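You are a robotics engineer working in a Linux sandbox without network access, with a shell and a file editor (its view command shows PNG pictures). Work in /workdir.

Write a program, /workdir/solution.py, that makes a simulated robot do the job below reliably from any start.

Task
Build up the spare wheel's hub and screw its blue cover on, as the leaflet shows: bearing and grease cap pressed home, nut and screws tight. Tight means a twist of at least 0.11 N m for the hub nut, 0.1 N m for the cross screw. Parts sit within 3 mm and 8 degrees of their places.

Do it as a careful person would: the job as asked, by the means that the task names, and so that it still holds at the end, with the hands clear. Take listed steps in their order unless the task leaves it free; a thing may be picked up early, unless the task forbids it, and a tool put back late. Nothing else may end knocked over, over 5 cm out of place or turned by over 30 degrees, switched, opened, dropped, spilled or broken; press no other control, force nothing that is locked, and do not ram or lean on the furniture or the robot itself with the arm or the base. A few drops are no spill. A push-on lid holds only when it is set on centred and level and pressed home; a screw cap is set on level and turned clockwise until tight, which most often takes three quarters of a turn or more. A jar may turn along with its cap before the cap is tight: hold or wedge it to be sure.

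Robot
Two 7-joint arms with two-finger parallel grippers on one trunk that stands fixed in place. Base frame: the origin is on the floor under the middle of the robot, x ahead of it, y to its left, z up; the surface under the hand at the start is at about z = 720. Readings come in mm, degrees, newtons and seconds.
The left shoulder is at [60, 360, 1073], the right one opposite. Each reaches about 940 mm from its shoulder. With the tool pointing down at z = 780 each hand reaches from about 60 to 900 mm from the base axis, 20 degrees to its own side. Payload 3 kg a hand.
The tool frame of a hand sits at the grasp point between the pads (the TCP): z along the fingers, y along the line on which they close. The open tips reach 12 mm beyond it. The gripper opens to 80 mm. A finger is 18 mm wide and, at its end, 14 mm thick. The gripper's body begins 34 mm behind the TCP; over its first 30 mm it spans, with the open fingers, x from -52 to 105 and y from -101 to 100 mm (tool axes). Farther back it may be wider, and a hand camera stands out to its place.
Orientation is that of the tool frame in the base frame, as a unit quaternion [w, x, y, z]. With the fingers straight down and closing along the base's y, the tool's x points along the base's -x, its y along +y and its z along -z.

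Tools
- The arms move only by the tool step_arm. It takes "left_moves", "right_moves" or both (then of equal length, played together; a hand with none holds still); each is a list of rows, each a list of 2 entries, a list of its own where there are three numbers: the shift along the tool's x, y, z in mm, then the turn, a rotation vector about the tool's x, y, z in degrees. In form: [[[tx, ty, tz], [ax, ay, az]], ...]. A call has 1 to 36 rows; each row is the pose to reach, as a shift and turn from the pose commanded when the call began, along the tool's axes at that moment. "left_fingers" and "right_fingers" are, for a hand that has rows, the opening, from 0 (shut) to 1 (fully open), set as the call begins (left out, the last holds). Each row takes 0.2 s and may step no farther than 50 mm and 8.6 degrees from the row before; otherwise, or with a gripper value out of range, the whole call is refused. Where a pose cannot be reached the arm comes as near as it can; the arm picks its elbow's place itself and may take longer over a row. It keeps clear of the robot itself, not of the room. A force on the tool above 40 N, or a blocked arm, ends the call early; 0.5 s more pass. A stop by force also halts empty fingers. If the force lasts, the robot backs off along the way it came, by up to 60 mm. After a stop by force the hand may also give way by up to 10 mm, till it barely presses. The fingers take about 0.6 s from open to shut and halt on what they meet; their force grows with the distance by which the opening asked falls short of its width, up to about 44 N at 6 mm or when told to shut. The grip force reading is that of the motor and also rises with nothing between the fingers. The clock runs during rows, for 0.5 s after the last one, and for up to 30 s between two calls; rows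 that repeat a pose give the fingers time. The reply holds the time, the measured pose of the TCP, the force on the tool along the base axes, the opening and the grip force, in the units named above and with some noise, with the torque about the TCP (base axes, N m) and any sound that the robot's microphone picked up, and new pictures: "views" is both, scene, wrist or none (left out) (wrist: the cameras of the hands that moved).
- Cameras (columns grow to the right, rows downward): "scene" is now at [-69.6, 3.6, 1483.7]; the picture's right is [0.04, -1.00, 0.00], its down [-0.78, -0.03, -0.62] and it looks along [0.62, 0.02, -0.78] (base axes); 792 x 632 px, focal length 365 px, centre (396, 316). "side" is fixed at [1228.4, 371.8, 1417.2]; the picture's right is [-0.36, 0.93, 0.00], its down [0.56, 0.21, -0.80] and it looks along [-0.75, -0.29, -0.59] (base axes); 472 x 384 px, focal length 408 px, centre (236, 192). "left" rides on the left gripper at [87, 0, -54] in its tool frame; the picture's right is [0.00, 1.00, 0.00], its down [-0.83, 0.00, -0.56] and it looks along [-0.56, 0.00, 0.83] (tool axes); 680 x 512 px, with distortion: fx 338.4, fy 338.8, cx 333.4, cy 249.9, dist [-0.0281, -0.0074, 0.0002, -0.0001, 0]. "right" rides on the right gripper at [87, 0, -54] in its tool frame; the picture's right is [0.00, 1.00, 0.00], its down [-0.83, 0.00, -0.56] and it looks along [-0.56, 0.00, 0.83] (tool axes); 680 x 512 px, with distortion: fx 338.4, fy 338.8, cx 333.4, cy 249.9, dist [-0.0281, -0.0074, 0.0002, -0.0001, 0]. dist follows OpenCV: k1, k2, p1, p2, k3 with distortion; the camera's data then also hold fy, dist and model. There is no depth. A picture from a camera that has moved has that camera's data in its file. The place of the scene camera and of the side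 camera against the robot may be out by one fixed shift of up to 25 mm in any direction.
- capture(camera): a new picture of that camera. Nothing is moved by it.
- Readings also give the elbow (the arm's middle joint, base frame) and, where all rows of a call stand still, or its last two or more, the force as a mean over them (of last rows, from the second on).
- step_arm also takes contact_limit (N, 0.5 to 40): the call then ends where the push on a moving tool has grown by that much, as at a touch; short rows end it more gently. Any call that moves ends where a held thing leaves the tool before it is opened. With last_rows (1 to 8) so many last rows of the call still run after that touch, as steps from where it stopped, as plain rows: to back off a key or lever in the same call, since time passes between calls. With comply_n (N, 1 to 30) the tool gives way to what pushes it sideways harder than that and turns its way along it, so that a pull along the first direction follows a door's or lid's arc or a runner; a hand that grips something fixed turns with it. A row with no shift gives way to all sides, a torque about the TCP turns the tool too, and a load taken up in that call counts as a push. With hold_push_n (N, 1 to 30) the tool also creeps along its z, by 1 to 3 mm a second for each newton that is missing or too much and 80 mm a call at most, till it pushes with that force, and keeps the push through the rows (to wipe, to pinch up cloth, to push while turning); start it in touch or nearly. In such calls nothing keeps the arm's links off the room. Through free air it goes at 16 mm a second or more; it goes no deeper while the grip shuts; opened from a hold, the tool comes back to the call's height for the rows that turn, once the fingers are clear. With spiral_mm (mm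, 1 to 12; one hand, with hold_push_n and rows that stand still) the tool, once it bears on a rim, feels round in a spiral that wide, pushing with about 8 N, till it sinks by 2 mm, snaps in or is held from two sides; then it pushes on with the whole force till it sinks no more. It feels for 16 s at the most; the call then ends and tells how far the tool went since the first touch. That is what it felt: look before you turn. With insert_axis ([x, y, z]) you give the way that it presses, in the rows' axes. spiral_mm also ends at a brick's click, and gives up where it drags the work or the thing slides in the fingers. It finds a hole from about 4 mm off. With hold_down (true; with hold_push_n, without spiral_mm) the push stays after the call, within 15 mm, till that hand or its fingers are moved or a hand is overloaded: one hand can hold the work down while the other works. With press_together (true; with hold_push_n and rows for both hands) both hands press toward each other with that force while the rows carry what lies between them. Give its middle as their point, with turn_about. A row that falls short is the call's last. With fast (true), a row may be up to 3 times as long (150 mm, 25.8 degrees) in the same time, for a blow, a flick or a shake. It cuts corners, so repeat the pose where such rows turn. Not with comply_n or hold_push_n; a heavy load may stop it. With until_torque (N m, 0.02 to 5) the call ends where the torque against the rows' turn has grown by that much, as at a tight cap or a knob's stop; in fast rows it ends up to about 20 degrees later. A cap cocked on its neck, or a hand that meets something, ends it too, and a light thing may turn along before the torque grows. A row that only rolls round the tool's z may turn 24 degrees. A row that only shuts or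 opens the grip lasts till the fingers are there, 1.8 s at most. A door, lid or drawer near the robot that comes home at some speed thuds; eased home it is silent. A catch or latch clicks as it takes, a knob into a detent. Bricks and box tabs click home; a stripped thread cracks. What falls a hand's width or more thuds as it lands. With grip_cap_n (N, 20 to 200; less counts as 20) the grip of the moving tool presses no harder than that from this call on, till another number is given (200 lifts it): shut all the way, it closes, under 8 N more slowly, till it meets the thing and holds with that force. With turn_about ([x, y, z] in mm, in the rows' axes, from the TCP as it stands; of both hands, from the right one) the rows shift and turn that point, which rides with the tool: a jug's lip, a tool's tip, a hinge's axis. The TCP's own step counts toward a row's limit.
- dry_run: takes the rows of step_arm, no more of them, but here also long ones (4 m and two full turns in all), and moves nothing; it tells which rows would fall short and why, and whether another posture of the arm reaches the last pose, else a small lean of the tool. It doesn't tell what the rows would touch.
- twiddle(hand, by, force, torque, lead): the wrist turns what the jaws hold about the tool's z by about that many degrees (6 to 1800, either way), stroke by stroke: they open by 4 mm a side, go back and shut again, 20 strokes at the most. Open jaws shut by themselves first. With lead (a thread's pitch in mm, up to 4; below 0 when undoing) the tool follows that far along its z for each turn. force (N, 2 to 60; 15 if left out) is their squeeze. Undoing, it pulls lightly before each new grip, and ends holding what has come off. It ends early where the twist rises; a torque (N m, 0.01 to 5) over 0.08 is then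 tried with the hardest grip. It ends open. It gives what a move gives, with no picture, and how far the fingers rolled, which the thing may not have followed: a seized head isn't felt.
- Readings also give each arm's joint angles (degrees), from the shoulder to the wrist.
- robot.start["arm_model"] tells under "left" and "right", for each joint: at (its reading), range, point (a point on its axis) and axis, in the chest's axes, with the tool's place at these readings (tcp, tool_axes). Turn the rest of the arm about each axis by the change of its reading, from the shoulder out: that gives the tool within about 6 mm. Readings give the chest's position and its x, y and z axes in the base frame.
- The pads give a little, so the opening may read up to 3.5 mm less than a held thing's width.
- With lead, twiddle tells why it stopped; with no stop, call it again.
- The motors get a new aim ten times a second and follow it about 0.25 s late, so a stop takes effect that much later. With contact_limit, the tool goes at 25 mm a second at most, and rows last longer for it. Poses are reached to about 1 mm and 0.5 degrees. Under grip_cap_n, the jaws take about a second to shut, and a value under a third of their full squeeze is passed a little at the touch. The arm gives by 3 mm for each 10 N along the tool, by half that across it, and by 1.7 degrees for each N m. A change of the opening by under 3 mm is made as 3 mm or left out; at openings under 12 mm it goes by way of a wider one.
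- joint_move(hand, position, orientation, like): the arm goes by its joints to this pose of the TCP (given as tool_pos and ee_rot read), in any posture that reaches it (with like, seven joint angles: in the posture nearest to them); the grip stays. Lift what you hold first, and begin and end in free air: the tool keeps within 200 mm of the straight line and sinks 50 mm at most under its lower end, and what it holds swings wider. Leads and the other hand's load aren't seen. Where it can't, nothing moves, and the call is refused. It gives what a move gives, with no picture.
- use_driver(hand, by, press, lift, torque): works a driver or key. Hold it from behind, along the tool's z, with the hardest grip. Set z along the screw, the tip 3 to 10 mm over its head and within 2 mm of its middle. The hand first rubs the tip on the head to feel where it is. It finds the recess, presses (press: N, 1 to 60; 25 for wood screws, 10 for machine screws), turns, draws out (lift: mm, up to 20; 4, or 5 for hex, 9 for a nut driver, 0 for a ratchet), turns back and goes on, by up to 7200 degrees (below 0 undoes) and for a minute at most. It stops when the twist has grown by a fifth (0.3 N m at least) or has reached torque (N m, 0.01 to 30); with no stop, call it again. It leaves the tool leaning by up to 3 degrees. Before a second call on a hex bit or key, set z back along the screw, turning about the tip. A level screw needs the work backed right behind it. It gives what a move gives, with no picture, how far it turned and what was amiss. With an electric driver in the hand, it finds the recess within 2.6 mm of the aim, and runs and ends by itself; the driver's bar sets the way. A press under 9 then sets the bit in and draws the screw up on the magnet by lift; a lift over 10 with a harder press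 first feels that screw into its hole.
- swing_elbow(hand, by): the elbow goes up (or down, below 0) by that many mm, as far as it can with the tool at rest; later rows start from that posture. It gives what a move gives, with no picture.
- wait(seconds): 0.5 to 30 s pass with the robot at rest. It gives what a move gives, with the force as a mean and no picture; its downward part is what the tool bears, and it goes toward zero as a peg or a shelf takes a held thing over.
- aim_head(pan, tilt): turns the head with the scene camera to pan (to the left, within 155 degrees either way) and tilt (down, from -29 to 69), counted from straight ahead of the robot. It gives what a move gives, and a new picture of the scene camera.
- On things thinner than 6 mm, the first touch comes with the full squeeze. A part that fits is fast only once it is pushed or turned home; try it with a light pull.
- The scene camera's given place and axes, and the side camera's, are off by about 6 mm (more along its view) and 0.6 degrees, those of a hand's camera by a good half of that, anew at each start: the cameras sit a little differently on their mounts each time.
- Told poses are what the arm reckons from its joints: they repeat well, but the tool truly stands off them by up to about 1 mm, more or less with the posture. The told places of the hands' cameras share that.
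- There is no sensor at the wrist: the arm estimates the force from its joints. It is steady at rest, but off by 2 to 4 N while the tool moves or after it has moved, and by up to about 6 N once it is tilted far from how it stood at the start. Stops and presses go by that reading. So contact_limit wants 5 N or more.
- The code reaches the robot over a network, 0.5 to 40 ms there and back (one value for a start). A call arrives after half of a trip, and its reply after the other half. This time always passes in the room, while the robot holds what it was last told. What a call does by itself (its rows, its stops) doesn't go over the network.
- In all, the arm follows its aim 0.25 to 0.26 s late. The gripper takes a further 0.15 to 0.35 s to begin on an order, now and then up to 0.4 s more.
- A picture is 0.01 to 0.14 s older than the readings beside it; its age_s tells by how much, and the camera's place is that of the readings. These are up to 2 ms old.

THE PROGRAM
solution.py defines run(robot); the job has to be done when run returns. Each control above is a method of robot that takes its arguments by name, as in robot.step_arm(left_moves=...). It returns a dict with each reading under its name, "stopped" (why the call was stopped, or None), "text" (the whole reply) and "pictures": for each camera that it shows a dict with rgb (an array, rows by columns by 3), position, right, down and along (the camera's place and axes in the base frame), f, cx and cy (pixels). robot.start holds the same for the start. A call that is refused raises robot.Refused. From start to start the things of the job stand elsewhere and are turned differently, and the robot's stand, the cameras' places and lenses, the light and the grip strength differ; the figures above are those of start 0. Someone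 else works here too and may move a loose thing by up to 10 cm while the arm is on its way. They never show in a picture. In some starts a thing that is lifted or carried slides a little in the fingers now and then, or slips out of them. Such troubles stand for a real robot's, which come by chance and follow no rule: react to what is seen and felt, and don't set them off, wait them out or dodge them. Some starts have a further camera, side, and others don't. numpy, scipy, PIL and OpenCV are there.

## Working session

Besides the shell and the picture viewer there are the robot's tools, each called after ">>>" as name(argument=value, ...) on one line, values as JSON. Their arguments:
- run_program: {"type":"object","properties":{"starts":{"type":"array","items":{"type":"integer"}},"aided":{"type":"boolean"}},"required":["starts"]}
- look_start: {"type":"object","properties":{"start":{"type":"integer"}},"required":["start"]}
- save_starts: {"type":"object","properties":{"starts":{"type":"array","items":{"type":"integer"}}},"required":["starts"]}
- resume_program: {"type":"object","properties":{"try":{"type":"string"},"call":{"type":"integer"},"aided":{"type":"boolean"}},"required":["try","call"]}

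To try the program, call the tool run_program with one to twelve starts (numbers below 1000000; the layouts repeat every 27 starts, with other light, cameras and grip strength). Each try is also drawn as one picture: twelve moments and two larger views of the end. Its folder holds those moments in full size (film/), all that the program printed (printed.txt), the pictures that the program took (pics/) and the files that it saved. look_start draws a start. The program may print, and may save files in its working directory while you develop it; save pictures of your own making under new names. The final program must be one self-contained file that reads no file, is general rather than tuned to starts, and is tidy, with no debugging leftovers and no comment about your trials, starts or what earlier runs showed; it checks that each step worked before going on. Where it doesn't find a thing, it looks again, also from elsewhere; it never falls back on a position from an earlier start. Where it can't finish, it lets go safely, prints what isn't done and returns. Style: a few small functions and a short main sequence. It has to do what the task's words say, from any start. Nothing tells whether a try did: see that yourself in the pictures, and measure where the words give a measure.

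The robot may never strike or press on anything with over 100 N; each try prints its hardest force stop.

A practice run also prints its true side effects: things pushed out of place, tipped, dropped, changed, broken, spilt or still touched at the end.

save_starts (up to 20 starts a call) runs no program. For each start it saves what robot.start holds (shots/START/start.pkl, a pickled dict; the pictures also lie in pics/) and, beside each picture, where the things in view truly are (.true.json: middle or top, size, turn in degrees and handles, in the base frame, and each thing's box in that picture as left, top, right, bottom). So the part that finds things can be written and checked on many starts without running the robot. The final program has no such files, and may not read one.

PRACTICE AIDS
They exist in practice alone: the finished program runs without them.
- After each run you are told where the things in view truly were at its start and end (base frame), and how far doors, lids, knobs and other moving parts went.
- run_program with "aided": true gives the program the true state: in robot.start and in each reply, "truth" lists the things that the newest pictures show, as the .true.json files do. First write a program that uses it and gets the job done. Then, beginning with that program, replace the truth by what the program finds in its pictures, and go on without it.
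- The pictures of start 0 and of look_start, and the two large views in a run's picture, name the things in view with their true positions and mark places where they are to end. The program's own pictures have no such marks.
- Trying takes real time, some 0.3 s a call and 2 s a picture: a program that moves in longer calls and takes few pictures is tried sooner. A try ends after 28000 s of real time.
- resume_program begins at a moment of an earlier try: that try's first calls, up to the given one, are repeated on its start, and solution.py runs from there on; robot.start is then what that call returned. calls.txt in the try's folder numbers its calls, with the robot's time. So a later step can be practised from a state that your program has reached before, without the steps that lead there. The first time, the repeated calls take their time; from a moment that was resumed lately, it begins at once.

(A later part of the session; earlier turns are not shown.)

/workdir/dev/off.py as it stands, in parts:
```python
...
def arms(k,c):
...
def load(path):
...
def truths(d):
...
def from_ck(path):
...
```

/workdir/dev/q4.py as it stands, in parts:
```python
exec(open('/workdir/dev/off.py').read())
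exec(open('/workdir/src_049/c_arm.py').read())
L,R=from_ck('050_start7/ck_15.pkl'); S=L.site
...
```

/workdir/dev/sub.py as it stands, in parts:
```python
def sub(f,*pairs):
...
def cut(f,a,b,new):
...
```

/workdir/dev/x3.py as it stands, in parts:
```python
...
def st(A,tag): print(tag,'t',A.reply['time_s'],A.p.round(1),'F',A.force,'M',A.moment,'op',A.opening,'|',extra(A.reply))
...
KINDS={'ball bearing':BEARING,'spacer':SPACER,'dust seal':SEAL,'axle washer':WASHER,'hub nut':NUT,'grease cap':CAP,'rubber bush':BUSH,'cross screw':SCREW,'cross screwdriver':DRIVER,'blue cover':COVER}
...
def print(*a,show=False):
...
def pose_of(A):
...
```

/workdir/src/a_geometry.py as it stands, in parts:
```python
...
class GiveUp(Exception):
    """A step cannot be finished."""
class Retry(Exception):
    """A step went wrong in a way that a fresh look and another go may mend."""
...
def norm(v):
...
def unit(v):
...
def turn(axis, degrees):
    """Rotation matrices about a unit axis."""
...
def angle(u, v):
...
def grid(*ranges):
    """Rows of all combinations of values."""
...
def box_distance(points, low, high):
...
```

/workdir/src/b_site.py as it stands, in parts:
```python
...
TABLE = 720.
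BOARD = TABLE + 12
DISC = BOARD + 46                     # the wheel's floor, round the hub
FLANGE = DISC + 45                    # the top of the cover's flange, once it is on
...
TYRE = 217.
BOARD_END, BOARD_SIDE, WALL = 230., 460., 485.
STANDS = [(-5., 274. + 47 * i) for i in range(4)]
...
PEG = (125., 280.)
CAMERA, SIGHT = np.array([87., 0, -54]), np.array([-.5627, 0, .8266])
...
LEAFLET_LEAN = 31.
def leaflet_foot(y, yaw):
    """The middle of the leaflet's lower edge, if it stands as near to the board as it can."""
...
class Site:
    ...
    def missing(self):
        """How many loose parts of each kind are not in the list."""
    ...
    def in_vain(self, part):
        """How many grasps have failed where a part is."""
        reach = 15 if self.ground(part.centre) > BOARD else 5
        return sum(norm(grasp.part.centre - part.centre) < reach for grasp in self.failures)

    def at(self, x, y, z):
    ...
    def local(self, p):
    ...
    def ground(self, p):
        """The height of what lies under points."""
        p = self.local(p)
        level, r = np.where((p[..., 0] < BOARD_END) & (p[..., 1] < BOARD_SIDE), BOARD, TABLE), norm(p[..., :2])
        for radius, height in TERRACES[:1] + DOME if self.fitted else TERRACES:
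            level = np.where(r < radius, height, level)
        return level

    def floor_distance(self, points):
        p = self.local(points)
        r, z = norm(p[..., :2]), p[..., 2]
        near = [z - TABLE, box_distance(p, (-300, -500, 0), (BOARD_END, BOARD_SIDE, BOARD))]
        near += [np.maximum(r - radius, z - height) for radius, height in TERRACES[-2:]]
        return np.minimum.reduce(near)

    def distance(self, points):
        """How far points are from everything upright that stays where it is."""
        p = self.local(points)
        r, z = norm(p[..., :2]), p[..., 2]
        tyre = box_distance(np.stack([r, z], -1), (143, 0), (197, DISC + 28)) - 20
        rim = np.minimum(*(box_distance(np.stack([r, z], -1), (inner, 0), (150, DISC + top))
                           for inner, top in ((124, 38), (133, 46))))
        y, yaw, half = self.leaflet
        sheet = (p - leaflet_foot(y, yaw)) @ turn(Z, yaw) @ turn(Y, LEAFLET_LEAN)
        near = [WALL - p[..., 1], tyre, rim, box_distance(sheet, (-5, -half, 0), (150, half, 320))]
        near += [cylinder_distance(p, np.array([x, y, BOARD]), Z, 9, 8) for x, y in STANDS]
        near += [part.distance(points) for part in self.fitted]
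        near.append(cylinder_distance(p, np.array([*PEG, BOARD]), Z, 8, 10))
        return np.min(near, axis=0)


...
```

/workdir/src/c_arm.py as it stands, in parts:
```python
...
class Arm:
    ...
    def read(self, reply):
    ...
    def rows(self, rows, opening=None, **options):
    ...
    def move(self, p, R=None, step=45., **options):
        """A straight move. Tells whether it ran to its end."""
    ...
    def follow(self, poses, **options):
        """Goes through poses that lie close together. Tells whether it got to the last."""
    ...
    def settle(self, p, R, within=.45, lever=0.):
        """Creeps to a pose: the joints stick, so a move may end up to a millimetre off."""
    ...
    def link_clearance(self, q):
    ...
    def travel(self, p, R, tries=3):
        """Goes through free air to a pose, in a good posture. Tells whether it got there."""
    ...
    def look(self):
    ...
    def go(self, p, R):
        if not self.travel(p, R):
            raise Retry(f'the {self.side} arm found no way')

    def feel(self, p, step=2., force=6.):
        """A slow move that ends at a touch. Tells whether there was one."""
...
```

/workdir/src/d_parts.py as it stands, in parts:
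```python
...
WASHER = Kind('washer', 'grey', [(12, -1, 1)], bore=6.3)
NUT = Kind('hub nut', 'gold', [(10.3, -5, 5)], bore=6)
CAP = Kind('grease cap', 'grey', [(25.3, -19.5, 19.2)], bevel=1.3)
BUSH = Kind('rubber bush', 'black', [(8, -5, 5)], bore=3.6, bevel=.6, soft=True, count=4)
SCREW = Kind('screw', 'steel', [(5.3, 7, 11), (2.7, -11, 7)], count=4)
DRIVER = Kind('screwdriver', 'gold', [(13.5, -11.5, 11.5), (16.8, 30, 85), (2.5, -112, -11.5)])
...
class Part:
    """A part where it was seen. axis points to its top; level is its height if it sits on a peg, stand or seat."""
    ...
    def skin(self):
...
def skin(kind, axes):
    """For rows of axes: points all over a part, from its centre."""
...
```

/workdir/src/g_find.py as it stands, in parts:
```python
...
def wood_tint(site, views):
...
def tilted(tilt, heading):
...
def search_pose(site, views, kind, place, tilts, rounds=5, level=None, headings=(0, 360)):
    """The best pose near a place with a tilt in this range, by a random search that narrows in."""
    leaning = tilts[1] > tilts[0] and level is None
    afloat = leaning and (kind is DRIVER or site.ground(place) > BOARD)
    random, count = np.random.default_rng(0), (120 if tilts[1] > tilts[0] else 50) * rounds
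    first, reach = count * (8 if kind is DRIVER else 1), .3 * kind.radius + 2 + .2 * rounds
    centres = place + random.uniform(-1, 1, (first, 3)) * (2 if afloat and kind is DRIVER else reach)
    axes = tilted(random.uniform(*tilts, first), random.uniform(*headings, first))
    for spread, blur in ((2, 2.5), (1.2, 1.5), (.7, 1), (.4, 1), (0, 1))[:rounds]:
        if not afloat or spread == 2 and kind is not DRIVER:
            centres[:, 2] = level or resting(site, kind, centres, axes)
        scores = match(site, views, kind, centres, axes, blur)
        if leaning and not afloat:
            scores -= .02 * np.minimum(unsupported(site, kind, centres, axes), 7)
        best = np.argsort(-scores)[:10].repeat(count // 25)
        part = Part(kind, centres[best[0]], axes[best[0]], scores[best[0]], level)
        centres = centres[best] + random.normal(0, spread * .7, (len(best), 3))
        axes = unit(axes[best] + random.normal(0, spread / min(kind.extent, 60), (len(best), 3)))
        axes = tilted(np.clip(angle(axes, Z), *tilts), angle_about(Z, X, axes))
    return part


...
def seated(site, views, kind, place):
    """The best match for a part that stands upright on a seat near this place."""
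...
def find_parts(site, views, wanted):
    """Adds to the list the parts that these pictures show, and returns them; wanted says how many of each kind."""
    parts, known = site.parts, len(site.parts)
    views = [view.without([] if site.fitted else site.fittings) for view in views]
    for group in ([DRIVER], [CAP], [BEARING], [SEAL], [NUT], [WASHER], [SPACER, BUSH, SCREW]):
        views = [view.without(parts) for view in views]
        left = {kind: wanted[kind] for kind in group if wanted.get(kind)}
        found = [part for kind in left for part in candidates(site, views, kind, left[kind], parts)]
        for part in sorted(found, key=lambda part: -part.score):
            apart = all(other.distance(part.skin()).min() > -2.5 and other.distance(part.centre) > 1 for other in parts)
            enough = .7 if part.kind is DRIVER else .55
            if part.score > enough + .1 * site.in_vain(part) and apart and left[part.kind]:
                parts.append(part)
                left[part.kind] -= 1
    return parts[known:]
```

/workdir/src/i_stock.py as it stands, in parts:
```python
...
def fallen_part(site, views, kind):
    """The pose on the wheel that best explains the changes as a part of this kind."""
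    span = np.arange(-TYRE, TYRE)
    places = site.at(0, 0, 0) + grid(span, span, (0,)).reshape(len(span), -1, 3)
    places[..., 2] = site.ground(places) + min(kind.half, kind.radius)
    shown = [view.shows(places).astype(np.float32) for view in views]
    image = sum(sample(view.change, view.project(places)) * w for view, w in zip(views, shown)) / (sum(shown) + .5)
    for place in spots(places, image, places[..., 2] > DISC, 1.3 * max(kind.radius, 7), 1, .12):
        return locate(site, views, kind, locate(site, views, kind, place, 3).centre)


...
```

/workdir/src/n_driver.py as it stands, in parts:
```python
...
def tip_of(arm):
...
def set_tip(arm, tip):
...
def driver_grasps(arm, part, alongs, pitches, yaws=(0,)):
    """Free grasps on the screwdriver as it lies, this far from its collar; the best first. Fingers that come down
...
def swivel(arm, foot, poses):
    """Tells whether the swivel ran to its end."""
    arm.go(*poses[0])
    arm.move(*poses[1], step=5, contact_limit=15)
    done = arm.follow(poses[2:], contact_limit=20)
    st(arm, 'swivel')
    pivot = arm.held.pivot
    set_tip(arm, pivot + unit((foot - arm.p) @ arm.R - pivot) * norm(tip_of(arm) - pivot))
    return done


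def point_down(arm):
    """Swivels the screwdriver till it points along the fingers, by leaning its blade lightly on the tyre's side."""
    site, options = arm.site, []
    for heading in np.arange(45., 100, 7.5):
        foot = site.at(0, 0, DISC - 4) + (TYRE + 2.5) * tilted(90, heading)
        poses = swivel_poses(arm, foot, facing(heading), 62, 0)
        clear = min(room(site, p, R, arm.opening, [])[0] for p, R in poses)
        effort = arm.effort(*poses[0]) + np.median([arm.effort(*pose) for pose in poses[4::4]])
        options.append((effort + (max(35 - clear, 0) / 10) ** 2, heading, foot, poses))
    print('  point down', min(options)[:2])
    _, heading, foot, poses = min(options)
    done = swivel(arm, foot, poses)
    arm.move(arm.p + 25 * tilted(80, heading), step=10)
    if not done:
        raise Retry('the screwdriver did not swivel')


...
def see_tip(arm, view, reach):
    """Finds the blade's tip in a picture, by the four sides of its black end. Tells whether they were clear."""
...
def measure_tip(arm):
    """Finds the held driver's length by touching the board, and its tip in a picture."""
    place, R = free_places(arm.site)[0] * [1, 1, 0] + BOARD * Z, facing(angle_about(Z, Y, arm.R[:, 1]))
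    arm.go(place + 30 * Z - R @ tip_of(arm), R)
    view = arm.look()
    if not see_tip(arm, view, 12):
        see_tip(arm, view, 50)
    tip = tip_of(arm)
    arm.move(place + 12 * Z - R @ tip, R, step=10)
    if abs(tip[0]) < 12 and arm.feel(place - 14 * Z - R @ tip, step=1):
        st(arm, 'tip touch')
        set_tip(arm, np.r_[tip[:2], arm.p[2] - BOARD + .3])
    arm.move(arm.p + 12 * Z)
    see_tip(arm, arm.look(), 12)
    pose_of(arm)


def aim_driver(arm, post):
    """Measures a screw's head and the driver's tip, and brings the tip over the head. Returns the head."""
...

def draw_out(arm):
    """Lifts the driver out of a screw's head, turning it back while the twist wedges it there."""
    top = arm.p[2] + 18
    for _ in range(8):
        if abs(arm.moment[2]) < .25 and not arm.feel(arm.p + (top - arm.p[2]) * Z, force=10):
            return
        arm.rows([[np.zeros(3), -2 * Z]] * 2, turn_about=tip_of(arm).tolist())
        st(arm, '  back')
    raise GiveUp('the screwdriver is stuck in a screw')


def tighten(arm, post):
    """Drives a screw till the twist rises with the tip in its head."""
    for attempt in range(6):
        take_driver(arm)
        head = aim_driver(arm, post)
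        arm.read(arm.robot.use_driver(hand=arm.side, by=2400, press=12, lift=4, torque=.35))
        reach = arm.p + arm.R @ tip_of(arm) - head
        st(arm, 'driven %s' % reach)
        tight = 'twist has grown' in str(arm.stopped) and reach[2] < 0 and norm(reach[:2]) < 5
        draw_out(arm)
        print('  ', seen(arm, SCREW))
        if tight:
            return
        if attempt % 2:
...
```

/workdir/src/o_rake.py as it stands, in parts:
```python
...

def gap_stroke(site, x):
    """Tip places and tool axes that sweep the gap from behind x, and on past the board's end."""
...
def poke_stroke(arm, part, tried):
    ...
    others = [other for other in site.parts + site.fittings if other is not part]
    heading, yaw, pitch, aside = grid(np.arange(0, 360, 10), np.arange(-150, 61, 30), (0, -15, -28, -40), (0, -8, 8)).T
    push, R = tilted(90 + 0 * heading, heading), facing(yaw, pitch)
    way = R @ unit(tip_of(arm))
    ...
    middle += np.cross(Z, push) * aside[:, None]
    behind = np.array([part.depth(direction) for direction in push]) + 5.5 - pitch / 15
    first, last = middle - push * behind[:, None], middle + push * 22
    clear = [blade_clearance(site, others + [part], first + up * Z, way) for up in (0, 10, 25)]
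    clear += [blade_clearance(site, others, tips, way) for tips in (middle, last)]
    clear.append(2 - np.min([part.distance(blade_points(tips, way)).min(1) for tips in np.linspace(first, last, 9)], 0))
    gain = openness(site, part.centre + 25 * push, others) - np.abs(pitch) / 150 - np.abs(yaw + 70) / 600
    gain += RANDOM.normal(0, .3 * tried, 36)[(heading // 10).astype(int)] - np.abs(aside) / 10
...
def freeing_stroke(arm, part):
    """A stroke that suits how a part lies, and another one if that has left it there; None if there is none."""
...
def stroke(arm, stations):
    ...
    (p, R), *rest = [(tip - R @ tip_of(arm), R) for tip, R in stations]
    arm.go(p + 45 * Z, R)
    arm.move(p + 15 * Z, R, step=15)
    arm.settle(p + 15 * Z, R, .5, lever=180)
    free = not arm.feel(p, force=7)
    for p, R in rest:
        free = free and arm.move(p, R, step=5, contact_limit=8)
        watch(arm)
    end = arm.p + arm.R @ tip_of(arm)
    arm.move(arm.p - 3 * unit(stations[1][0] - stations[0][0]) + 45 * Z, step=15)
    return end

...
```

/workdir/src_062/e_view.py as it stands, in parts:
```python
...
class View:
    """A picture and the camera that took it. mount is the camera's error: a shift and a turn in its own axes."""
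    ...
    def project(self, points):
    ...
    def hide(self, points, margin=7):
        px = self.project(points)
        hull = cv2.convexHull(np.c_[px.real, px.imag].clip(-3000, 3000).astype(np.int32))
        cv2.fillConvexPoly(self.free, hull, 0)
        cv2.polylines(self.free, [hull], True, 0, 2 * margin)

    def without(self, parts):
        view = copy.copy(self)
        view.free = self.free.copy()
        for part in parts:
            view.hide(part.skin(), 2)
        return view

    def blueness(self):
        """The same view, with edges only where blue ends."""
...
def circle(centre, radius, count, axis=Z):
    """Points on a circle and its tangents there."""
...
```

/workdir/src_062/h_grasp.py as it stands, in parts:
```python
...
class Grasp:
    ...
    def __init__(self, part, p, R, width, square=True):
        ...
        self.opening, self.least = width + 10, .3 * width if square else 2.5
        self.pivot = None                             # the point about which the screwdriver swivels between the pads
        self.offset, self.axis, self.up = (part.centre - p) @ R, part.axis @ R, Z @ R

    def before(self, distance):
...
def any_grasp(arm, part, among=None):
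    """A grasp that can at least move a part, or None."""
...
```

View /tmp/a.png

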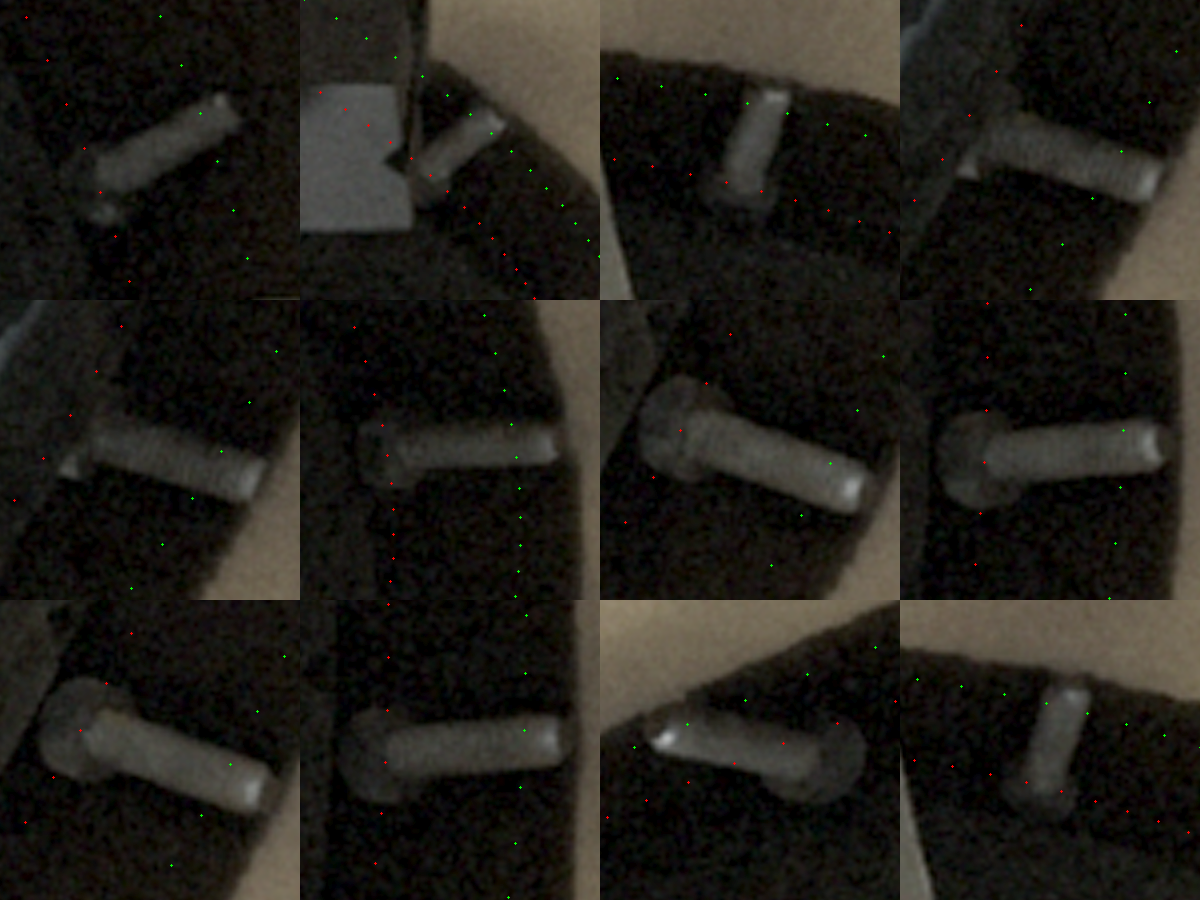

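```bash
cd /workdir; cp -r src src_063; cat dev/sub.py; cat > /tmp/ed.py <<'E'
exec(open('/workdir/dev/sub.py').read())
sub('b_site.py','''        """The height of what lies under points."""
        p = self.local(p)
        level, r = np.where((p[..., 0] < BOARD_END) & (p[..., 1] < BOARD_SIDE), BOARD, TABLE), norm(p[..., :2])
''','''        """The height of what lies under points. Low ones may be under the tyre's bulge."""
        p = self.local(p)
        level, r = np.where((p[..., 0] < BOARD_END) & (p[..., 1] < BOARD_SIDE), BOARD, TABLE), norm(p[..., :2])
        r = np.where((r > 180) & (p[..., 2] < DISC - 8), TYRE, r)
''','''        tyre = box_distance(np.stack([r, z], -1), (143, 0), (197, DISC + 28)) - 20
''','''        tyre = np.maximum(box_distance(np.stack([r, z], -1), (143, 0), (197, DISC + 28)) - 20,
                          box_distance(np.stack([r, z], -1), (0, DISC - 9), (179, 2000)) - 38)
''','''    def floor_distance(self''','''    def screens(self):
        """Points all over the wheel, and all over the leaflet: what hides the board and the table from view."""
        sections = [(r, DISC + z) for r, z in ((192, -42), (207, -27), (215, -10), (216, 10), (208, 30), (195, 44))]
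        rings = [circle(self.at(0, 0, z), r, 120)[0] for r, z in sections + [(r, FLANGE) for r in range(10, 190, 30)]]
        y, yaw, _ = self.leaflet
        sheet = grid((0, 30), np.linspace(-225, 225, 24), np.linspace(0, 320, 16)) @ (turn(Z, yaw) @ turn(Y, LEAFLET_LEAN)).T
        return np.concatenate(rings), self.at(0, 0, 0) + (leaflet_foot(y, yaw) + sheet) @ self.axes.T

    def floor_distance(self''','''        """How many grasps have failed where a part is."""
        reach = 15 if self.ground(part.centre) > BOARD else 5
        return sum(norm(grasp.part.centre - part.centre) < reach for grasp in self.failures)
''','''        """How many grasps, and pairs of strokes, have failed where a part is."""
        reach = 15 if self.ground(part.centre) > BOARD else 5
        return (sum(norm(grasp.part.centre - part.centre) < reach for grasp in self.failures)
                + sum(norm(place - part.centre) < reach for place in self.raked) // 2)
''')
sub('e_view.py','''        px = self.project(points)
        hull = cv2.convexHull(np.c_[px.real, px.imag].clip(-3000, 3000).astype(np.int32))
        cv2.fillConvexPoly(self.free, hull, 0)
        cv2.polylines(self.free, [hull], True, 0, 2 * margin)

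    def without(self, parts):
        view = copy.copy(self)
        view.free = self.free.copy()
        for part in parts:
            view.hide(part.skin(), 2)
        return view
''','''        px = self.project(points)
        if len(px):
            hull = cv2.convexHull(np.c_[px.real, px.imag].clip(-3000, 3000).astype(np.int32))
            cv2.fillConvexPoly(self.free, hull, 0)
            cv2.polylines(self.free, [hull], True, 0, 2 * margin)

    def without(self, parts, screens=()):
        view = copy.copy(self)
        view.free = self.free.copy()
        for points in [part.skin() for part in parts] + [*screens]:
            view.hide(points[angle(points - self.eye, self.axes[2]) < 70], 2)
        return view
''')
sub('g_find.py','''        views = [view.without(parts) for view in views]
''','''        views = [view.without(parts, site.screens() if group == [CAP] else ()) for view in views]
''')
sub('i_stock.py','''grid(span, span, (0,)).reshape(len(span), -1, 3)''','''grid(span, span, (FLANGE,)).reshape(len(span), -1, 3)''')
sub('c_arm.py','''        if not self.travel(p, R):
            raise Retry(f'the {self.side} arm found no way')
''','''        if not (self.travel(p, R) or self.travel(p + 20 * Z, R) and self.move(p, R, step=10, contact_limit=10)):
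            raise Retry(f'the {self.side} arm found no way')

    def tuck_elbow(self):
        """Lifts the elbow if it has drifted toward the wall, as it may in a long straight move."""
        if abs(self.q[2]) > 15 and self.link_clearance(self.q[None])[0] < 50:
            q=self.q; self.read(self.robot.swing_elbow(hand=self.side, by=40)); st(self,'  tuck %s %s'%(q.round(),self.q.round()))
''')
sub('n_driver.py','''    done = arm.follow(poses[2:], contact_limit=20)
''','''    done = True
    for stretch in poses[2:6], poses[6:9], poses[9:]:
        done = done and arm.follow(stretch, contact_limit=20)
        arm.tuck_elbow()
''','''        point_down(arm)
        measure_tip(arm)
''','''        point_down(arm)
    if not arm.held.measured:
        measure_tip(arm)
''','''    see_tip(arm, arm.look(), 12)
    pose_of(arm)
''','''    see_tip(arm, arm.look(), 12)
    arm.held.measured = True
    pose_of(arm)
''','''    pivot = arm.held.pivot
    set_tip(arm, pivot + unit''','''    pivot, arm.held.measured = arm.held.pivot, False
    set_tip(arm, pivot + unit''')
cut('n_driver.py','def draw_out','def tighten','''def draw_out(arm, idle):
    """Lifts the driver out of a screw's head. A twist, read against the idle one, may wedge it there."""
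    top = arm.p[2] + 18
    for attempt in range(9):
        twist = arm.moment[2] - idle
        if (abs(twist) < .25 or attempt % 3 == 2) and not arm.feel(arm.p + (top - arm.p[2]) * Z, force=10):
            return
        arm.rows([[np.zeros(3), -2 * np.sign(arm.moment[2] - idle) * Z]] * 2, turn_about=tip_of(arm).tolist())
        st(arm, '  back %.2f' % idle)
    raise GiveUp('the screwdriver is stuck in a screw')


''')
sub('n_driver.py','''        head = aim_driver(arm, post)
''','''        head, idle = aim_driver(arm, post), arm.moment[2]
''','draw_out(arm)\n','draw_out(arm, idle)\n',"'driven %s' % reach","'driven %s idle %.2f' % (reach, idle)")
sub('h_grasp.py','''the screwdriver swivels between the pads
''','''the screwdriver swivels between the pads
        self.measured = False
''')
sub('o_rake.py','''def gap_stroke''','''def way_out(site, tips, way):
    """Upward, or back along the blade from under the tyre's bulge."""
    return np.where(norm(site.local(tips)[..., :2])[..., None] < TYRE + 10, -way, Z)


def gap_stroke''','''    heading, yaw, pitch, aside = grid(np.arange(0, 360, 10), np.arange(-150, 61, 30), (0, -15, -28, -40), (0, -8, 8)).T
''','''    pitches = (0, -15, -28, -40) + (28, 40) * int(site.distance(part.centre) < 20)
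    heading, yaw, pitch, aside = grid(np.arange(0, 360, 10), np.arange(-150, 61, 30), pitches, (0, -8, 8)).T
''','+ 5.5 - pitch / 15','+ 5.5 + np.abs(pitch) / 15','first + up * Z, way)','first + up * way_out(site, first, way), way)',
'''    arm.go(p + 45 * Z, R)
    arm.move(p + 15 * Z, R, step=15)
    arm.settle(p + 15 * Z, R, .5, lever=180)
''','''    out = way_out(arm.site, stations[0][0], R @ unit(tip_of(arm)))
    arm.go(p + 45 * out, R)
    arm.move(p + 15 * out, R, step=15)
    arm.settle(p + 15 * out, R, .5, lever=180)
''','''        free = free and arm.move(p, R, step=5, contact_limit=8)
''','''        for goal in np.linspace(arm.p, p, int(norm(p - arm.p) / 90) + 2)[1:]:
            free = free and arm.move(goal, R, step=5, contact_limit=8)
            arm.tuck_elbow()
''','+ 45 * Z, step=15)\n    return end','+ 45 * out, step=15)\n    return end')
E
python /tmp/ed.py; grep -n "ground(" src/*.py | cut -c1-170
```

```text
def sub(f,*pairs):
    f=f if '/' in f else '/workdir/src/'+f
    s=open(f).read()
    for a,b in zip(pairs[::2],pairs[1::2]):
        assert a in s,(f,a)
        s=s.replace(a,b)
    open(f,'w').write(s)
def cut(f,a,b,new):
    "replace from a up to (not including) b; b None = to the end"
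    f=f if '/' in f else '/workdir/src/'+f
    s=open(f).read(); i=s.index(a); j=len(s) if b is None else s.index(b,i+1)
    open(f,'w').write(s[:i]+new+s[j:])
src/b_site.py:49:        reach = 15 if self.ground(part.centre) > BOARD else 5
src/b_site.py:59:    def ground(self, p):
src/g_find.py:74:    colour = 'dark' if kind is BUSH and site.ground(centres.mean(0)) > BOARD else kind.colour
src/g_find.py:96:    return (site.ground(places[:, None] + points) - points[..., 2]).max(1)
src/g_find.py:102:    heights, on_board = points[..., 2] - site.ground(points), site.ground(points) == BOARD
src/g_find.py:115:    afloat = leaning and (kind is DRIVER or site.ground(place) > BOARD)
src/g_find.py:173:    places[..., 2] = site.ground(places) + height
src/g_find.py:193:    ground = site.ground(places)
src/g_find.py:215:    flat = search_pose(site, views, DRIVER, place, (86.5, 87), level=site.ground(place) + 12.3)
src/g_find.py:216:    if flat.score > 1.2 and site.ground(place) <= BOARD:
src/h_grasp.py:43:    if site.ground(part.centre) <= BOARD or part.level:
src/h_grasp.py:81:    p[:, 2] += np.maximum((site.ground(corners) + part.kind.toe_gap - corners[..., 2]).max(1), -3 if part.on_its_head else -6)
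src/i_stock.py:26:    site.parts = [part for part in site.parts if site.ground(part.centre) > BOARD]
src/i_stock.py:51:    places[..., 2] = site.ground(places) + min(kind.half, kind.radius)
src/i_stock.py:109:    place = np.r_[place[:2], site.ground(place) + 5]
src/i_stock.py:122:    if site.ground(part.centre) > BOARD or part.kind is DRIVER and view.shows(part.centre - 8 * part.axis[None]) < 1:
src/j_fetch.py:161:        direct = (grasp for part in parts if part.tilt < 5 and arm.site.ground(part.centre) <= BOARD
src/n_driver.py:140:            foot[2], last = site.ground(foot) + 2, angle_about(Y, Z, -grasp.axis)
src/o_rake.py:49:    middle = part.centre + way * ((site.ground(part.centre) + 1.5 - part.centre[2]) / way[:, 2])[:, None]
src/o_rake.py:135:        swept |= site.ground(stations[0][0]) > BOARD
src/y_main.py:31:        elif site.ground(part.centre) > BOARD or not look_for(arm, {part.kind: 1}, part.centre):
```

```bash
cd /workdir; nproc; export OMP_NUM_THREADS=1 OPENBLAS_NUM_THREADS=1; python - <<'E'
exec(open('/workdir/dev/sub.py').read())
sub('b_site.py','''        y, yaw, _ = self.leaflet
        sheet = grid((0, 30), np.linspace(-225, 225, 24), np.linspace(0, 320, 16)) @ (turn(Z, yaw) @ turn(Y, LEAFLET_LEAN)).T
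        return np.concatenate(rings), self.at(0, 0, 0) + (leaflet_foot(y, yaw) + sheet) @ self.axes.T
''','''        y, yaw, half = self.leaflet
        sheet = grid((0, 30), np.linspace(-half, half, 24), np.linspace(0, 320, 16))
        sheet = self.origin + (leaflet_foot(y, yaw) + sheet @ (turn(Z, yaw) @ turn(Y, LEAFLET_LEAN)).T) @ self.axes.T
        return [np.concatenate(rings)] + [sheet] * int(half < 300)
''')
E
cat > dev/q31.py <<'E'
exec(open('/workdir/dev/off.py').read())
from multiprocessing import Pool
import itertools
def groups(d):
    return [list(g) for k,g in itertools.groupby(d['log'],lambda l:l['tag']) if k=='parts']
def redo(S,g):
    views=[]
    for l in g:
        v=View(l['pic'],l['mount'],l['opening']); v.target=l['p']+l['R']@(CAMERA+SIGHT*175); views.append(v)
    S.wood=wood_tint(S,views)
    seats = [(SCREW, S.at(x, y, BOARD + 11)) for x, y in STANDS] + [(WASHER, S.at(*PEG, BOARD + 11))]
    parts = [seated(S, views, kind, place) for kind, place in seats if S.unfitted[kind]]
    S.parts=[p for p in parts if p.score>.75]; find_parts(S,views,S.missing())
    T=truths(dict(log=g)); out=[]
    for p in S.parts:
        t=[t for t in T if KINDS.get(t['name']) is p.kind]; t=min(t,key=lambda t:norm(p.centre-t['centre'])) if t else None
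        e=norm((p.centre-t['centre'])[:2]) if t else 99
        if p.kind is not DRIVER and (e>2 or p.score<.8 or norm(S.local(p.centre)[:2])<245): out.append('%s(%d,%d|%d|%.2f) e%.1f/%s'%(p.kind.name.split()[-1],*S.local(p.centre)[:2],p.tilt,p.score,e,t and t['tilt']))
    return [k.name for k,n in S.missing().items() for _ in range(n)],out
def one(r):
    L,R=from_ck(r+'/ck_1.pkl'); d=load('/workdir/runs/'+r+'/data.pkl'); return r,redo(L.site,groups(d)[0][:8])
if __name__=='__main__' and len(sys.argv)>1:
    rs=[p.split('/')[-2] for a in sys.argv[1:] for p in sorted(glob.glob('/workdir/runs/%s_start*/ck_1.pkl'%a))]
    with Pool(4) as P:
        for o in P.imap(one,rs): print(*o)
E
cat > dev/q32.py <<'E'
exec(open('/workdir/dev/q31.py').read())
d=load('/workdir/runs/063_start22/data.pkl')
for g in groups(d)[1:6]:
    L,R=from_ck('063_start22/ck_15.pkl'); S=L.site; print(len(g),redo(S,g))
    for p in S.parts:
        if p.kind is SCREW and norm(S.local(p.centre)[:2])<230:
            g=any_grasp(L,p); print(g and (g.square,S.local(g.p),g.R[:,2],g.R[:,1],g.width))
E
(python dev/q32.py; ) & time python dev/q31.py 063 062; wait
```

```text
2
8 ([], [])
8 ([], ['screw(68,201|80|1.07) e1.2/80'])
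None
063_start18 ([], ['bush(26,473|90|0.76) e0.9/90'])
063_start19 ([], [])
063_start20 ([], ['bush(-52,469|90|0.79) e1.6/90'])
063_start21 ([], ['screw(278,268|179|0.62) e93.2/81'])
063_start22 ([], [])
063_start23 ([], ['bearing(235,293|40|1.27) e2.1/38', 'screw(5,239|80|1.24) e0.5/80'])
063_start24 (['screw'], [])
063_start25 ([], [])
063_start26 ([], [])
063_start35 ([], [])
063_start4 ([], ['screw(4,467|80|0.76) e3.4/81'])
063_start9 ([], [])
062_start10 ([], ['cap(163,370|0|0.63) e8.3/0'])
062_start11 ([], [])
062_start12 ([], [])
062_start13 ([], [])
062_start14 ([], [])
062_start15 ([], [])
062_start17 ([], [])
062_start2 ([], ['bush(225,468|0|0.77) e0.3/0'])
062_start4 ([], [])
062_start6 ([], [])
062_start8 ([], [])
062_start9 ([], [])
real	2m10.595s
user	4m10.264s
sys	0m5.638s
```

```bash
cd /workdir; export OMP_NUM_THREADS=1 OPENBLAS_NUM_THREADS=1; for r in 063_start21 063_start24 062_start10; do grep -m1 "survey" runs/$r/log.txt | cut -c1-500; grep leaflet runs/$r/log.txt; done; cat > dev/q33.py <<'E'
exec(open('/workdir/dev/q31.py').read())
for r in ('063_start21','063_start24','062_start10'):
    L,R=from_ck(r+'/ck_1.pkl'); d=load('/workdir/runs/'+r+'/data.pkl'); S=L.site
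    print(r,S.origin,[(t['name'].split()[-1],*S.local(np.array(t['centre'])).round().astype(int).tolist(),t['tilt']) for t in truths(dict(log=groups(d)[0][:8])) if t['name'] in ('cross screw','grease cap')])
E
python dev/q33.py
```

```text
  survey 8 t 60.2 screw(-4,273|0|1.02) screw(-4,320|0|1.02) washer(125,279|0|1.96) screwdriver(-99,311|87|1.59) cap(151,395|0|1.09) bearing(185,280|0|1.65) seal(235,402|33|1.47) nut(125,339|0|1.45) spacer(184,340|0|1.61) bush(210,241|0|1.48) bush(94,399|0|1.46) screw(-23,439|80|1.38) bush(247,318|0|1.25) bush(66,468|0|1.00) screw(244,357|80|0.94)
  leaflet (np.float64(-22.0), np.float64(10.0), 225.0)
  survey 8 t 59.1 screw(-5,274|0|1.02) screw(-5,321|0|1.05) washer(124,280|0|1.85) screwdriver(-99,311|86|1.57) cap(103,401|0|1.07) bearing(211,270|0|1.64) seal(212,448|0|1.50) nut(263,296|0|1.49) spacer(209,334|0|1.49) bush(30,393|0|1.43) bush(136,326|0|1.40) bush(79,338|0|1.37) screw(165,371|80|1.10) bush(-37,457|0|1.03) screw(91,474|80|0.85)
  leaflet (np.float64(-2.0), np.float64(2.0), 225.0)
  survey 8 t 65.9 screw(-4,273|0|1.05) screw(-5,321|0|1.01) washer(124,280|0|1.93) screwdriver(-99,311|86|1.55) cap(163,370|0|0.63) bearing(193,255|0|1.58) seal(224,408|0|1.43) nut(110,324|0|1.38) bush(50,274|0|1.44) spacer(209,338|0|1.40) bush(50,321|0|1.36) bush(173,451|0|1.31) bush(54,379|0|1.28) screw(-13,440|80|1.19) screw(-47,349|80|1.08)
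  leaflet (np.float64(54.0), np.float64(0.0), 225.0)
063_start21 [436.8 165.7  -0.1] [('cap', 152, 394, 751, 0), ('screw', -24, 439, 736, 80), ('screw', 244, 355, 724, 81), ('screw', -5, 320, 743, 0), ('screw', -5, 273, 743, 0)]
063_start24 [486.8 114.5   0. ] [('cap', 104, 403, 751, 0), ('screw', 92, 476, 724, 81), ('screw', 166, 373, 736, 80), ('screw', -5, 322, 743, 0), ('screw', -5, 275, 743, 0)]
062_start10 [436.9 164.9   0.1] [('cap', 117, 410, 751, 0), ('screw', -47, 349, 736, 80), ('screw', -13, 439, 736, 80), ('screw', -5, 321, 743, 0), ('screw', -5, 274, 743, 0), ('cap', 169, 365, 751, 0)]
```

```bash
cd /workdir; export OMP_NUM_THREADS=1 OPENBLAS_NUM_THREADS=1; cat > dev/q34.py <<'E'
exec(open('/workdir/dev/q31.py').read().replace("if __name__","if 0 and __name__"))
_sp=spots; _cd=candidates; K=[None]
def candidates(site,views,kind,count,known):
    K[0]=kind; r=_cd(site,views,kind,count,known)
    if kind is SCREW: print('  final',[(*site.local(p.centre)[:2].round().astype(int).tolist(),round(float(p.score),2)) for p in r])
    return r
def spots(places,image,usable,size,count,least=.05):
    r=_sp(places,image,usable,size,count,least)
    if K[0] is SCREW:
        print('  spots',[tuple(S.local(p)[:2].round().astype(int).tolist()) for p in _sp(places,image,usable,size,30,least)]); IM.append((image*usable*255).clip(0,255).astype(np.uint8)[:560,-400:])
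    return r
IM=[]
for r in ('063_start21','063_start24'):
    L,R=from_ck(r+'/ck_1.pkl'); d=load('/workdir/runs/'+r+'/data.pkl'); S=L.site; print(redo(S,groups(d)[0][:8]))
h=min(i.shape[0] for i in IM); cv2.imwrite('/tmp/a.png',np.concatenate([i[:h] for i in IM],1))
E
python dev/q34.py
```

```text
  spots [(-22, 433), (246, 362), (321, 264), (339, 289), (309, 298), (275, 265), (183, 333), (300, 277), (190, 346), (283, 438), (335, 313), (260, 313), (366, 294), (390, 381), (351, 444), (351, 332), (324, 442), (294, 308), (251, 330), (315, 422), (335, 225), (246, 307), (281, 283), (383, 334), (408, 337), (51, 474), (408, 374), (408, 292), (370, 463), (391, 464)]
  final [(-24, 440, 1.37), (278, 269, 0.62), (312, 298, 0.61), (386, 381, 0.55), (179, 339, 0.51)]
([], ['screw(278,268|179|0.62) e93.2/81'])
  spots [(165, 379), (314, 291), (339, 291), (208, 341), (84, 482), (-149, 478), (352, 439), (282, 437), (308, 313), (-179, 482), (303, 259), (237, 465), (-194, 477), (238, 194), (335, 316), (320, 439), (239, 152), (281, 285), (265, 263), (271, 265), (314, 419), (387, 295), (82, 343), (78, 334), (97, 471), (132, 324), (241, 318), (252, 263), (255, 280), (391, 464)]
  final [(165, 371, 1.1), (203, 336, 0.56), (315, 292, 0.54), (237, 459, 0.46), (276, 269, 0.45)]
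(['screw'], [])
```

View /tmp/a.png

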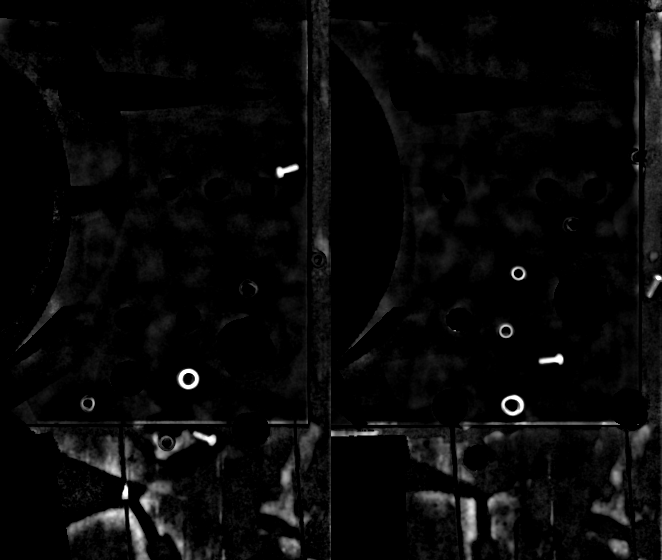

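```bash
cd /workdir; export OMP_NUM_THREADS=1 OPENBLAS_NUM_THREADS=1; python - <<'E'
exec(open('/workdir/dev/sub.py').read())
sub('g_find.py','''    first, reach = count * (8 if kind is DRIVER else 1), .3 * kind.radius + 2 + .2 * rounds
''','''    sliding = kind is SCREW and rounds < 3           # a first guess may be anywhere from a screw's shank to its head
    first, reach = count * (8 if kind is DRIVER else 4 if sliding else 1), .3 * kind.radius + 2 + .2 * rounds
''','''random.uniform(*headings, first))
''','''random.uniform(*headings, first))
    centres -= sliding * axes * random.uniform(-3, 9, (first, 1))
''')
E
time python dev/q31.py 063 062 061
```

```text
063_start18 ([], ['bush(26,473|90|0.75) e1.1/90'])
063_start19 ([], [])
063_start20 ([], ['bush(-52,469|90|0.80) e1.7/90'])
063_start21 ([], [])
063_start22 ([], [])
063_start23 ([], ['screw(5,239|80|1.25) e0.6/80'])
063_start24 ([], [])
063_start25 ([], [])
063_start26 ([], [])
063_start35 ([], [])
063_start4 ([], ['screw(-14,459|179|0.76) e5.0/38'])
063_start9 ([], [])
062_start10 ([], ['cap(163,370|0|0.63) e8.2/0'])
062_start11 ([], [])
062_start12 ([], [])
062_start13 ([], [])
062_start14 ([], [])
062_start15 ([], [])
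062_start17 ([], [])
062_start2 ([], ['bush(225,468|0|0.78) e0.3/0'])
062_start4 ([], [])
062_start6 ([], [])
062_start8 ([], [])
062_start9 ([], [])
061_start1 ([], ['bush(-55,467|90|0.59) e3.1/0'])
061_start3 ([], [])
061_start5 (['spacer'], [])
real	2m19.317s
user	4m29.421s
sys	0m4.304s
```

```bash
cd /workdir; export OMP_NUM_THREADS=1 OPENBLAS_NUM_THREADS=1; grep -m2 survey runs/061_start5/log.txt | cut -c1-420; cat > dev/q35.py <<'E'
exec(open('/workdir/dev/off.py').read())
for c in ((587,65),(437,215),(437,65)):
  L,R,S=arms(1,c); S.leaflet=(0,0,225)
  home=Part(DRIVER,S.at(-100,311,744.3),tilted(86.5,-90)); g=next(driver_grasps(L,home,(60,56),(0,10,20))); set_=g
  for kind,r,z,t,h in ((SCREW,212,736.3,80,180),(SCREW,203,736.3,80,90),(SCREW,212,736.3,80,0),(BUSH,210,737,0,0),(NUT,212,737,0,0),(WASHER,204,733,0,0)):
    out=[]
    for az in (40,71,100,130):
        p=Part(kind,S.at(0,0,z)+r*tilted(90,az),tilted(t,az+h)); S.parts=[p]; S.raked=[]; L.held=None
        a=any_grasp(L,p); L.held=g; set_tip(L,np.array([3,0,176.])); L.opening=32
        s=freeing_stroke(L,p)
        out.append(('G' if a else '-', s and [int(norm(S.local(x[0])[:2])) for x in s]+[int(angle(s[0][1][:,2],-Z))]))
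    print(c,kind.name,r,h,out)
E
time python dev/q35.py
```

```text
  survey 8 t 59.0 screw(-5,274|0|1.06) screw(-5,320|0|1.03) washer(124,280|0|1.84) screwdriver(-100,311|86|1.59) cap(-5,456|0|1.22) bearing(205,250|0|1.62) seal(196,410|0|1.64) nut(93,327|0|1.40) bush(170,324|0|1.59) bush(170,452|0|1.39) bush(165,264|0|1.34) bush(153,369|0|1.33) screw(-54,347|80|1.22) screw(234,389|123|1.16) spacer(236,309|55|1.02)
  survey 8 t 457.4 screw(-5,274|0|1.05) screw(-5,320|0|0.98) washer(124,280|0|1.90) screwdriver(-93,308|86|1.33) nut(93,327|0|1.44) bush(170,324|0|1.40) bush(165,264|0|1.36) bush(153,369|0|1.32) screw(-55,348|80|1.28) bush(170,452|0|1.23) screw(234,389|124|1.14)
(587, 65) screw 212 180 [('-', [208, 215, 28]), ('-', [208, 215, 28]), ('-', [208, 215, 28]), ('-', [204, 218, 40])]
(587, 65) screw 203 90 [('-', [206, 214, 40]), ('-', None), ('-', [206, 214, 40]), ('-', [206, 214, 40])]
(587, 65) screw 212 0 [('-', [208, 215, 28]), ('-', [208, 215, 28]), ('-', [208, 215, 28]), ('-', [205, 218, 40])]
(587, 65) rubber bush 210 0 [('-', [208, 209, 28]), ('-', [208, 209, 28]), ('-', [208, 209, 28]), ('-', [204, 212, 40])]
(587, 65) hub nut 212 0 [('-', [207, 215, 28]), ('-', [208, 214, 28]), ('-', [207, 215, 28]), ('-', [203, 217, 40])]
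(587, 65) washer 204 0 [('-', [206, 220, 40]), ('-', [209, 217, 28]), ('-', [206, 220, 40]), ('-', [205, 205, 40])]
(437, 215) screw 212 180 [('-', [208, 215, 28]), ('-', [208, 215, 28]), ('-', [208, 215, 28]), ('-', [211, 211, 28])]
(437, 215) screw 203 90 [('-', [206, 214, 40]), ('-', [207, 213, 40]), ('-', None), ('-', None)]
(437, 215) screw 212 0 [('-', [208, 215, 28]), ('-', [205, 219, 40]), ('-', [208, 215, 28]), ('-', [209, 215, 28])]
(437, 215) rubber bush 210 0 [('-', [208, 209, 28]), ('-', [205, 213, 40]), ('-', [208, 209, 28]), ('-', [211, 224, 28])]
(437, 215) hub nut 212 0 [('-', [207, 215, 28]), ('-', [208, 214, 28]), ('-', [207, 215, 28]), ('-', [211, 211, 28])]
(437, 215) washer 204 0 [('-', [206, 220, 40]), ('-', [205, 220, 40]), ('-', [209, 216, 28]), ('-', [209, 216, 28])]
(437, 65) screw 212 180 [('-', [208, 215, 28]), ('-', [208, 215, 28]), ('-', [208, 215, 28]), ('-', [214, 227, 28])]
(437, 65) screw 203 90 [('-', [206, 214, 40]), ('-', [207, 213, 40]), ('-', None), ('-', None)]
(437, 65) screw 212 0 [('-', [208, 215, 28]), ('-', [205, 219, 40]), ('-', [208, 215, 28]), ('-', [210, 229, 40])]
(437, 65) rubber bush 210 0 [('-', [208, 209, 28]), ('-', [205, 213, 40]), ('-', [208, 209, 28]), ('-', [211, 225, 40])]
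(437, 65) hub nut 212 0 [('-', [207, 215, 28]), ('-', [208, 214, 28]), ('-', [207, 215, 28]), ('-', [213, 227, 28])]
(437, 65) washer 204 0 [('-', [206, 220, 40]), ('-', [205, 220, 40]), ('-', [209, 216, 28]), ('-', [209, 216, 40])]
real	1m45.816s
user	1m39.253s
sys	0m6.221s
```

```bash
cd /workdir; export OMP_NUM_THREADS=1 OPENBLAS_NUM_THREADS=1; python - <<'E'
exec(open('/workdir/dev/sub.py').read())
sub('o_rake.py','''    pitches = (0, -15, -28, -40) + (28, 40) * int(site.distance(part.centre) < 20)
''','''    under_tyre = norm(site.local(part.centre)[:2]) < TYRE + 5
    pitches, length = ((40, -40, 50, -50), 85) if under_tyre else ((0, -15, -28, -40), 22)
''','middle + push * 22','middle + push * length','part.centre + 25 * push','part.centre + (length + 3) * push',
'for tips in (middle, last)]','for tips in np.linspace(middle, last, 1 + length // 20)]','np.linspace(first, last, 9)','np.linspace(first, middle + push * 22, 9)')
sub('/workdir/dev/q35.py','((587,65),(437,215),(437,65))','((587,65),(437,215))',',(SCREW,212,736.3,80,0)','',',(NUT,212,737,0,0)','')
E
time python dev/q35.py; sed -i "s/^FROM=[^;]*;/FROM='063_start22\/ck_15.pkl';/" dev/e12.py; dev/mk.sh dev/x3.py dev/e12.py
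```

```text
(587, 65) screw 212 180 [('-', [210, 227, 40]), ('-', [209, 269, 50]), ('-', [209, 268, 40]), ('-', [204, 252, 40])]
(587, 65) screw 203 90 [('-', None), ('-', None), ('-', [206, 239, 40]), ('-', [206, 239, 40])]
(587, 65) rubber bush 210 0 [('-', [208, 225, 40]), ('-', [211, 257, 50]), ('-', [208, 266, 40]), ('-', [207, 267, 40])]
(587, 65) washer 204 0 [('-', [213, 228, 40]), ('-', [209, 239, 50]), ('-', [206, 252, 40]), ('-', [206, 252, 40])]
(437, 215) screw 212 180 [('-', [210, 227, 40]), ('-', [209, 269, 50]), ('-', [209, 270, 40]), ('-', [209, 270, 40])]
(437, 215) screw 203 90 [('-', None), ('-', None), ('-', None), ('-', None)]
(437, 215) rubber bush 210 0 [('-', [208, 225, 40]), ('-', [211, 257, 50]), ('-', [207, 268, 50]), ('-', [211, 258, 40])]
(437, 215) washer 204 0 [('-', [213, 228, 40]), ('-', [209, 242, 40]), ('-', [209, 241, 40]), ('-', [209, 241, 40])]
2343 solution.py
real	0m44.098s
user	0m42.356s
sys	0m1.711s
```

>>> resume_program(try="063_start22", call=880, aided=true)

```text
start 22: the program ran to its end; ended at 1971 s after 362 calls; force stops 0; side effects: none; picture: runs/064_start22/film.png
truly, at the start (base frame, mm): spacer middle [772.0, 405.0, 737.0], turned -90.0 degrees; dust seal middle [807.0, 452.0, 735.0], turned -179.0 degrees; axle washer middle [712.0, 345.0, 743.0], turned -90.0 degrees; rubber bush middle [671.0, 417.0, 737.0], turned -180.0 degrees; rubber bush middle [748.0, 523.0, 737.0], turned 136.0 degrees; rubber bush middle [736.0, 310.0, 737.0], turned -96.0 degrees; rubber bush middle [773.0, 345.0, 737.0], turned -110.0 degrees; blue cover middle [602.0, -300.0, 772.0], turned -90.0 degrees; ball bearing middle [825.0, 357.0, 733.0], turned 125.0 degrees; hub nut middle [712.0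, 405.0, 737.0], turned -90.0 degrees; grease cap middle [693.0, 516.0, 751.0], turned 83.0 degrees; cross screw middle [595.0, 523.0, 735.0], turned 88.0 degrees; cross screw middle [609.0, 426.0, 736.0], turned 159.0 degrees; cross screw middle [582.0, 386.0, 743.0], turned -90.0 degrees; cross screw middle [582.0, 339.0, 743.0], turned -90.0 degrees; cross screwdriver middle [487.0, 390.0, 747.0], turned 90.0 degrees
truly, at the end (base frame, mm): spacer middle [587.0, 65.0, 798.0], turned -83.0 degrees; dust seal middle [586.0, 65.0, 797.0], turned 158.0 degrees; axle washer middle [588.0, 65.0, 805.0], turned -84.0 degrees; rubber bush middle [514.0, 138.0, 816.0], turned 147.0 degrees; rubber bush middle [514.0, -9.0, 816.0], turned -153.0 degrees; rubber bush middle [661.0, 138.0, 816.0], turned -114.0 degrees; rubber bush middle [661.0, -9.0, 816.0], turned -156.0 degrees; blue cover middle [588.0, 65.0, 837.0], turned -90.0 degrees; ball bearing middle [587.0, 65.0, 788.0], turned 53.0 degrees; hub nut middle [587.0, 65.0, 811.0], turned -45.0 degrees; grease cap middle [587.0, 65.0, 803.0], turned -163.0 degrees; cross screw middle [514.0, 138.0, 822.0], turned 2.0 degrees; cross screw middle [661.0, -9.0, 822.0], turned -93.0 degrees; cross screw middle [670.0, 261.0, 736.0], turned 154.0 degrees; cross screwdriver middle [488.0, 389.0, 740.0], turned 89.0 degrees; spare wheel middle [587.0, 65.0, 779.0], turned -90.0 degrees
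GIVEUP put screw 4 in it went wrong too often
```

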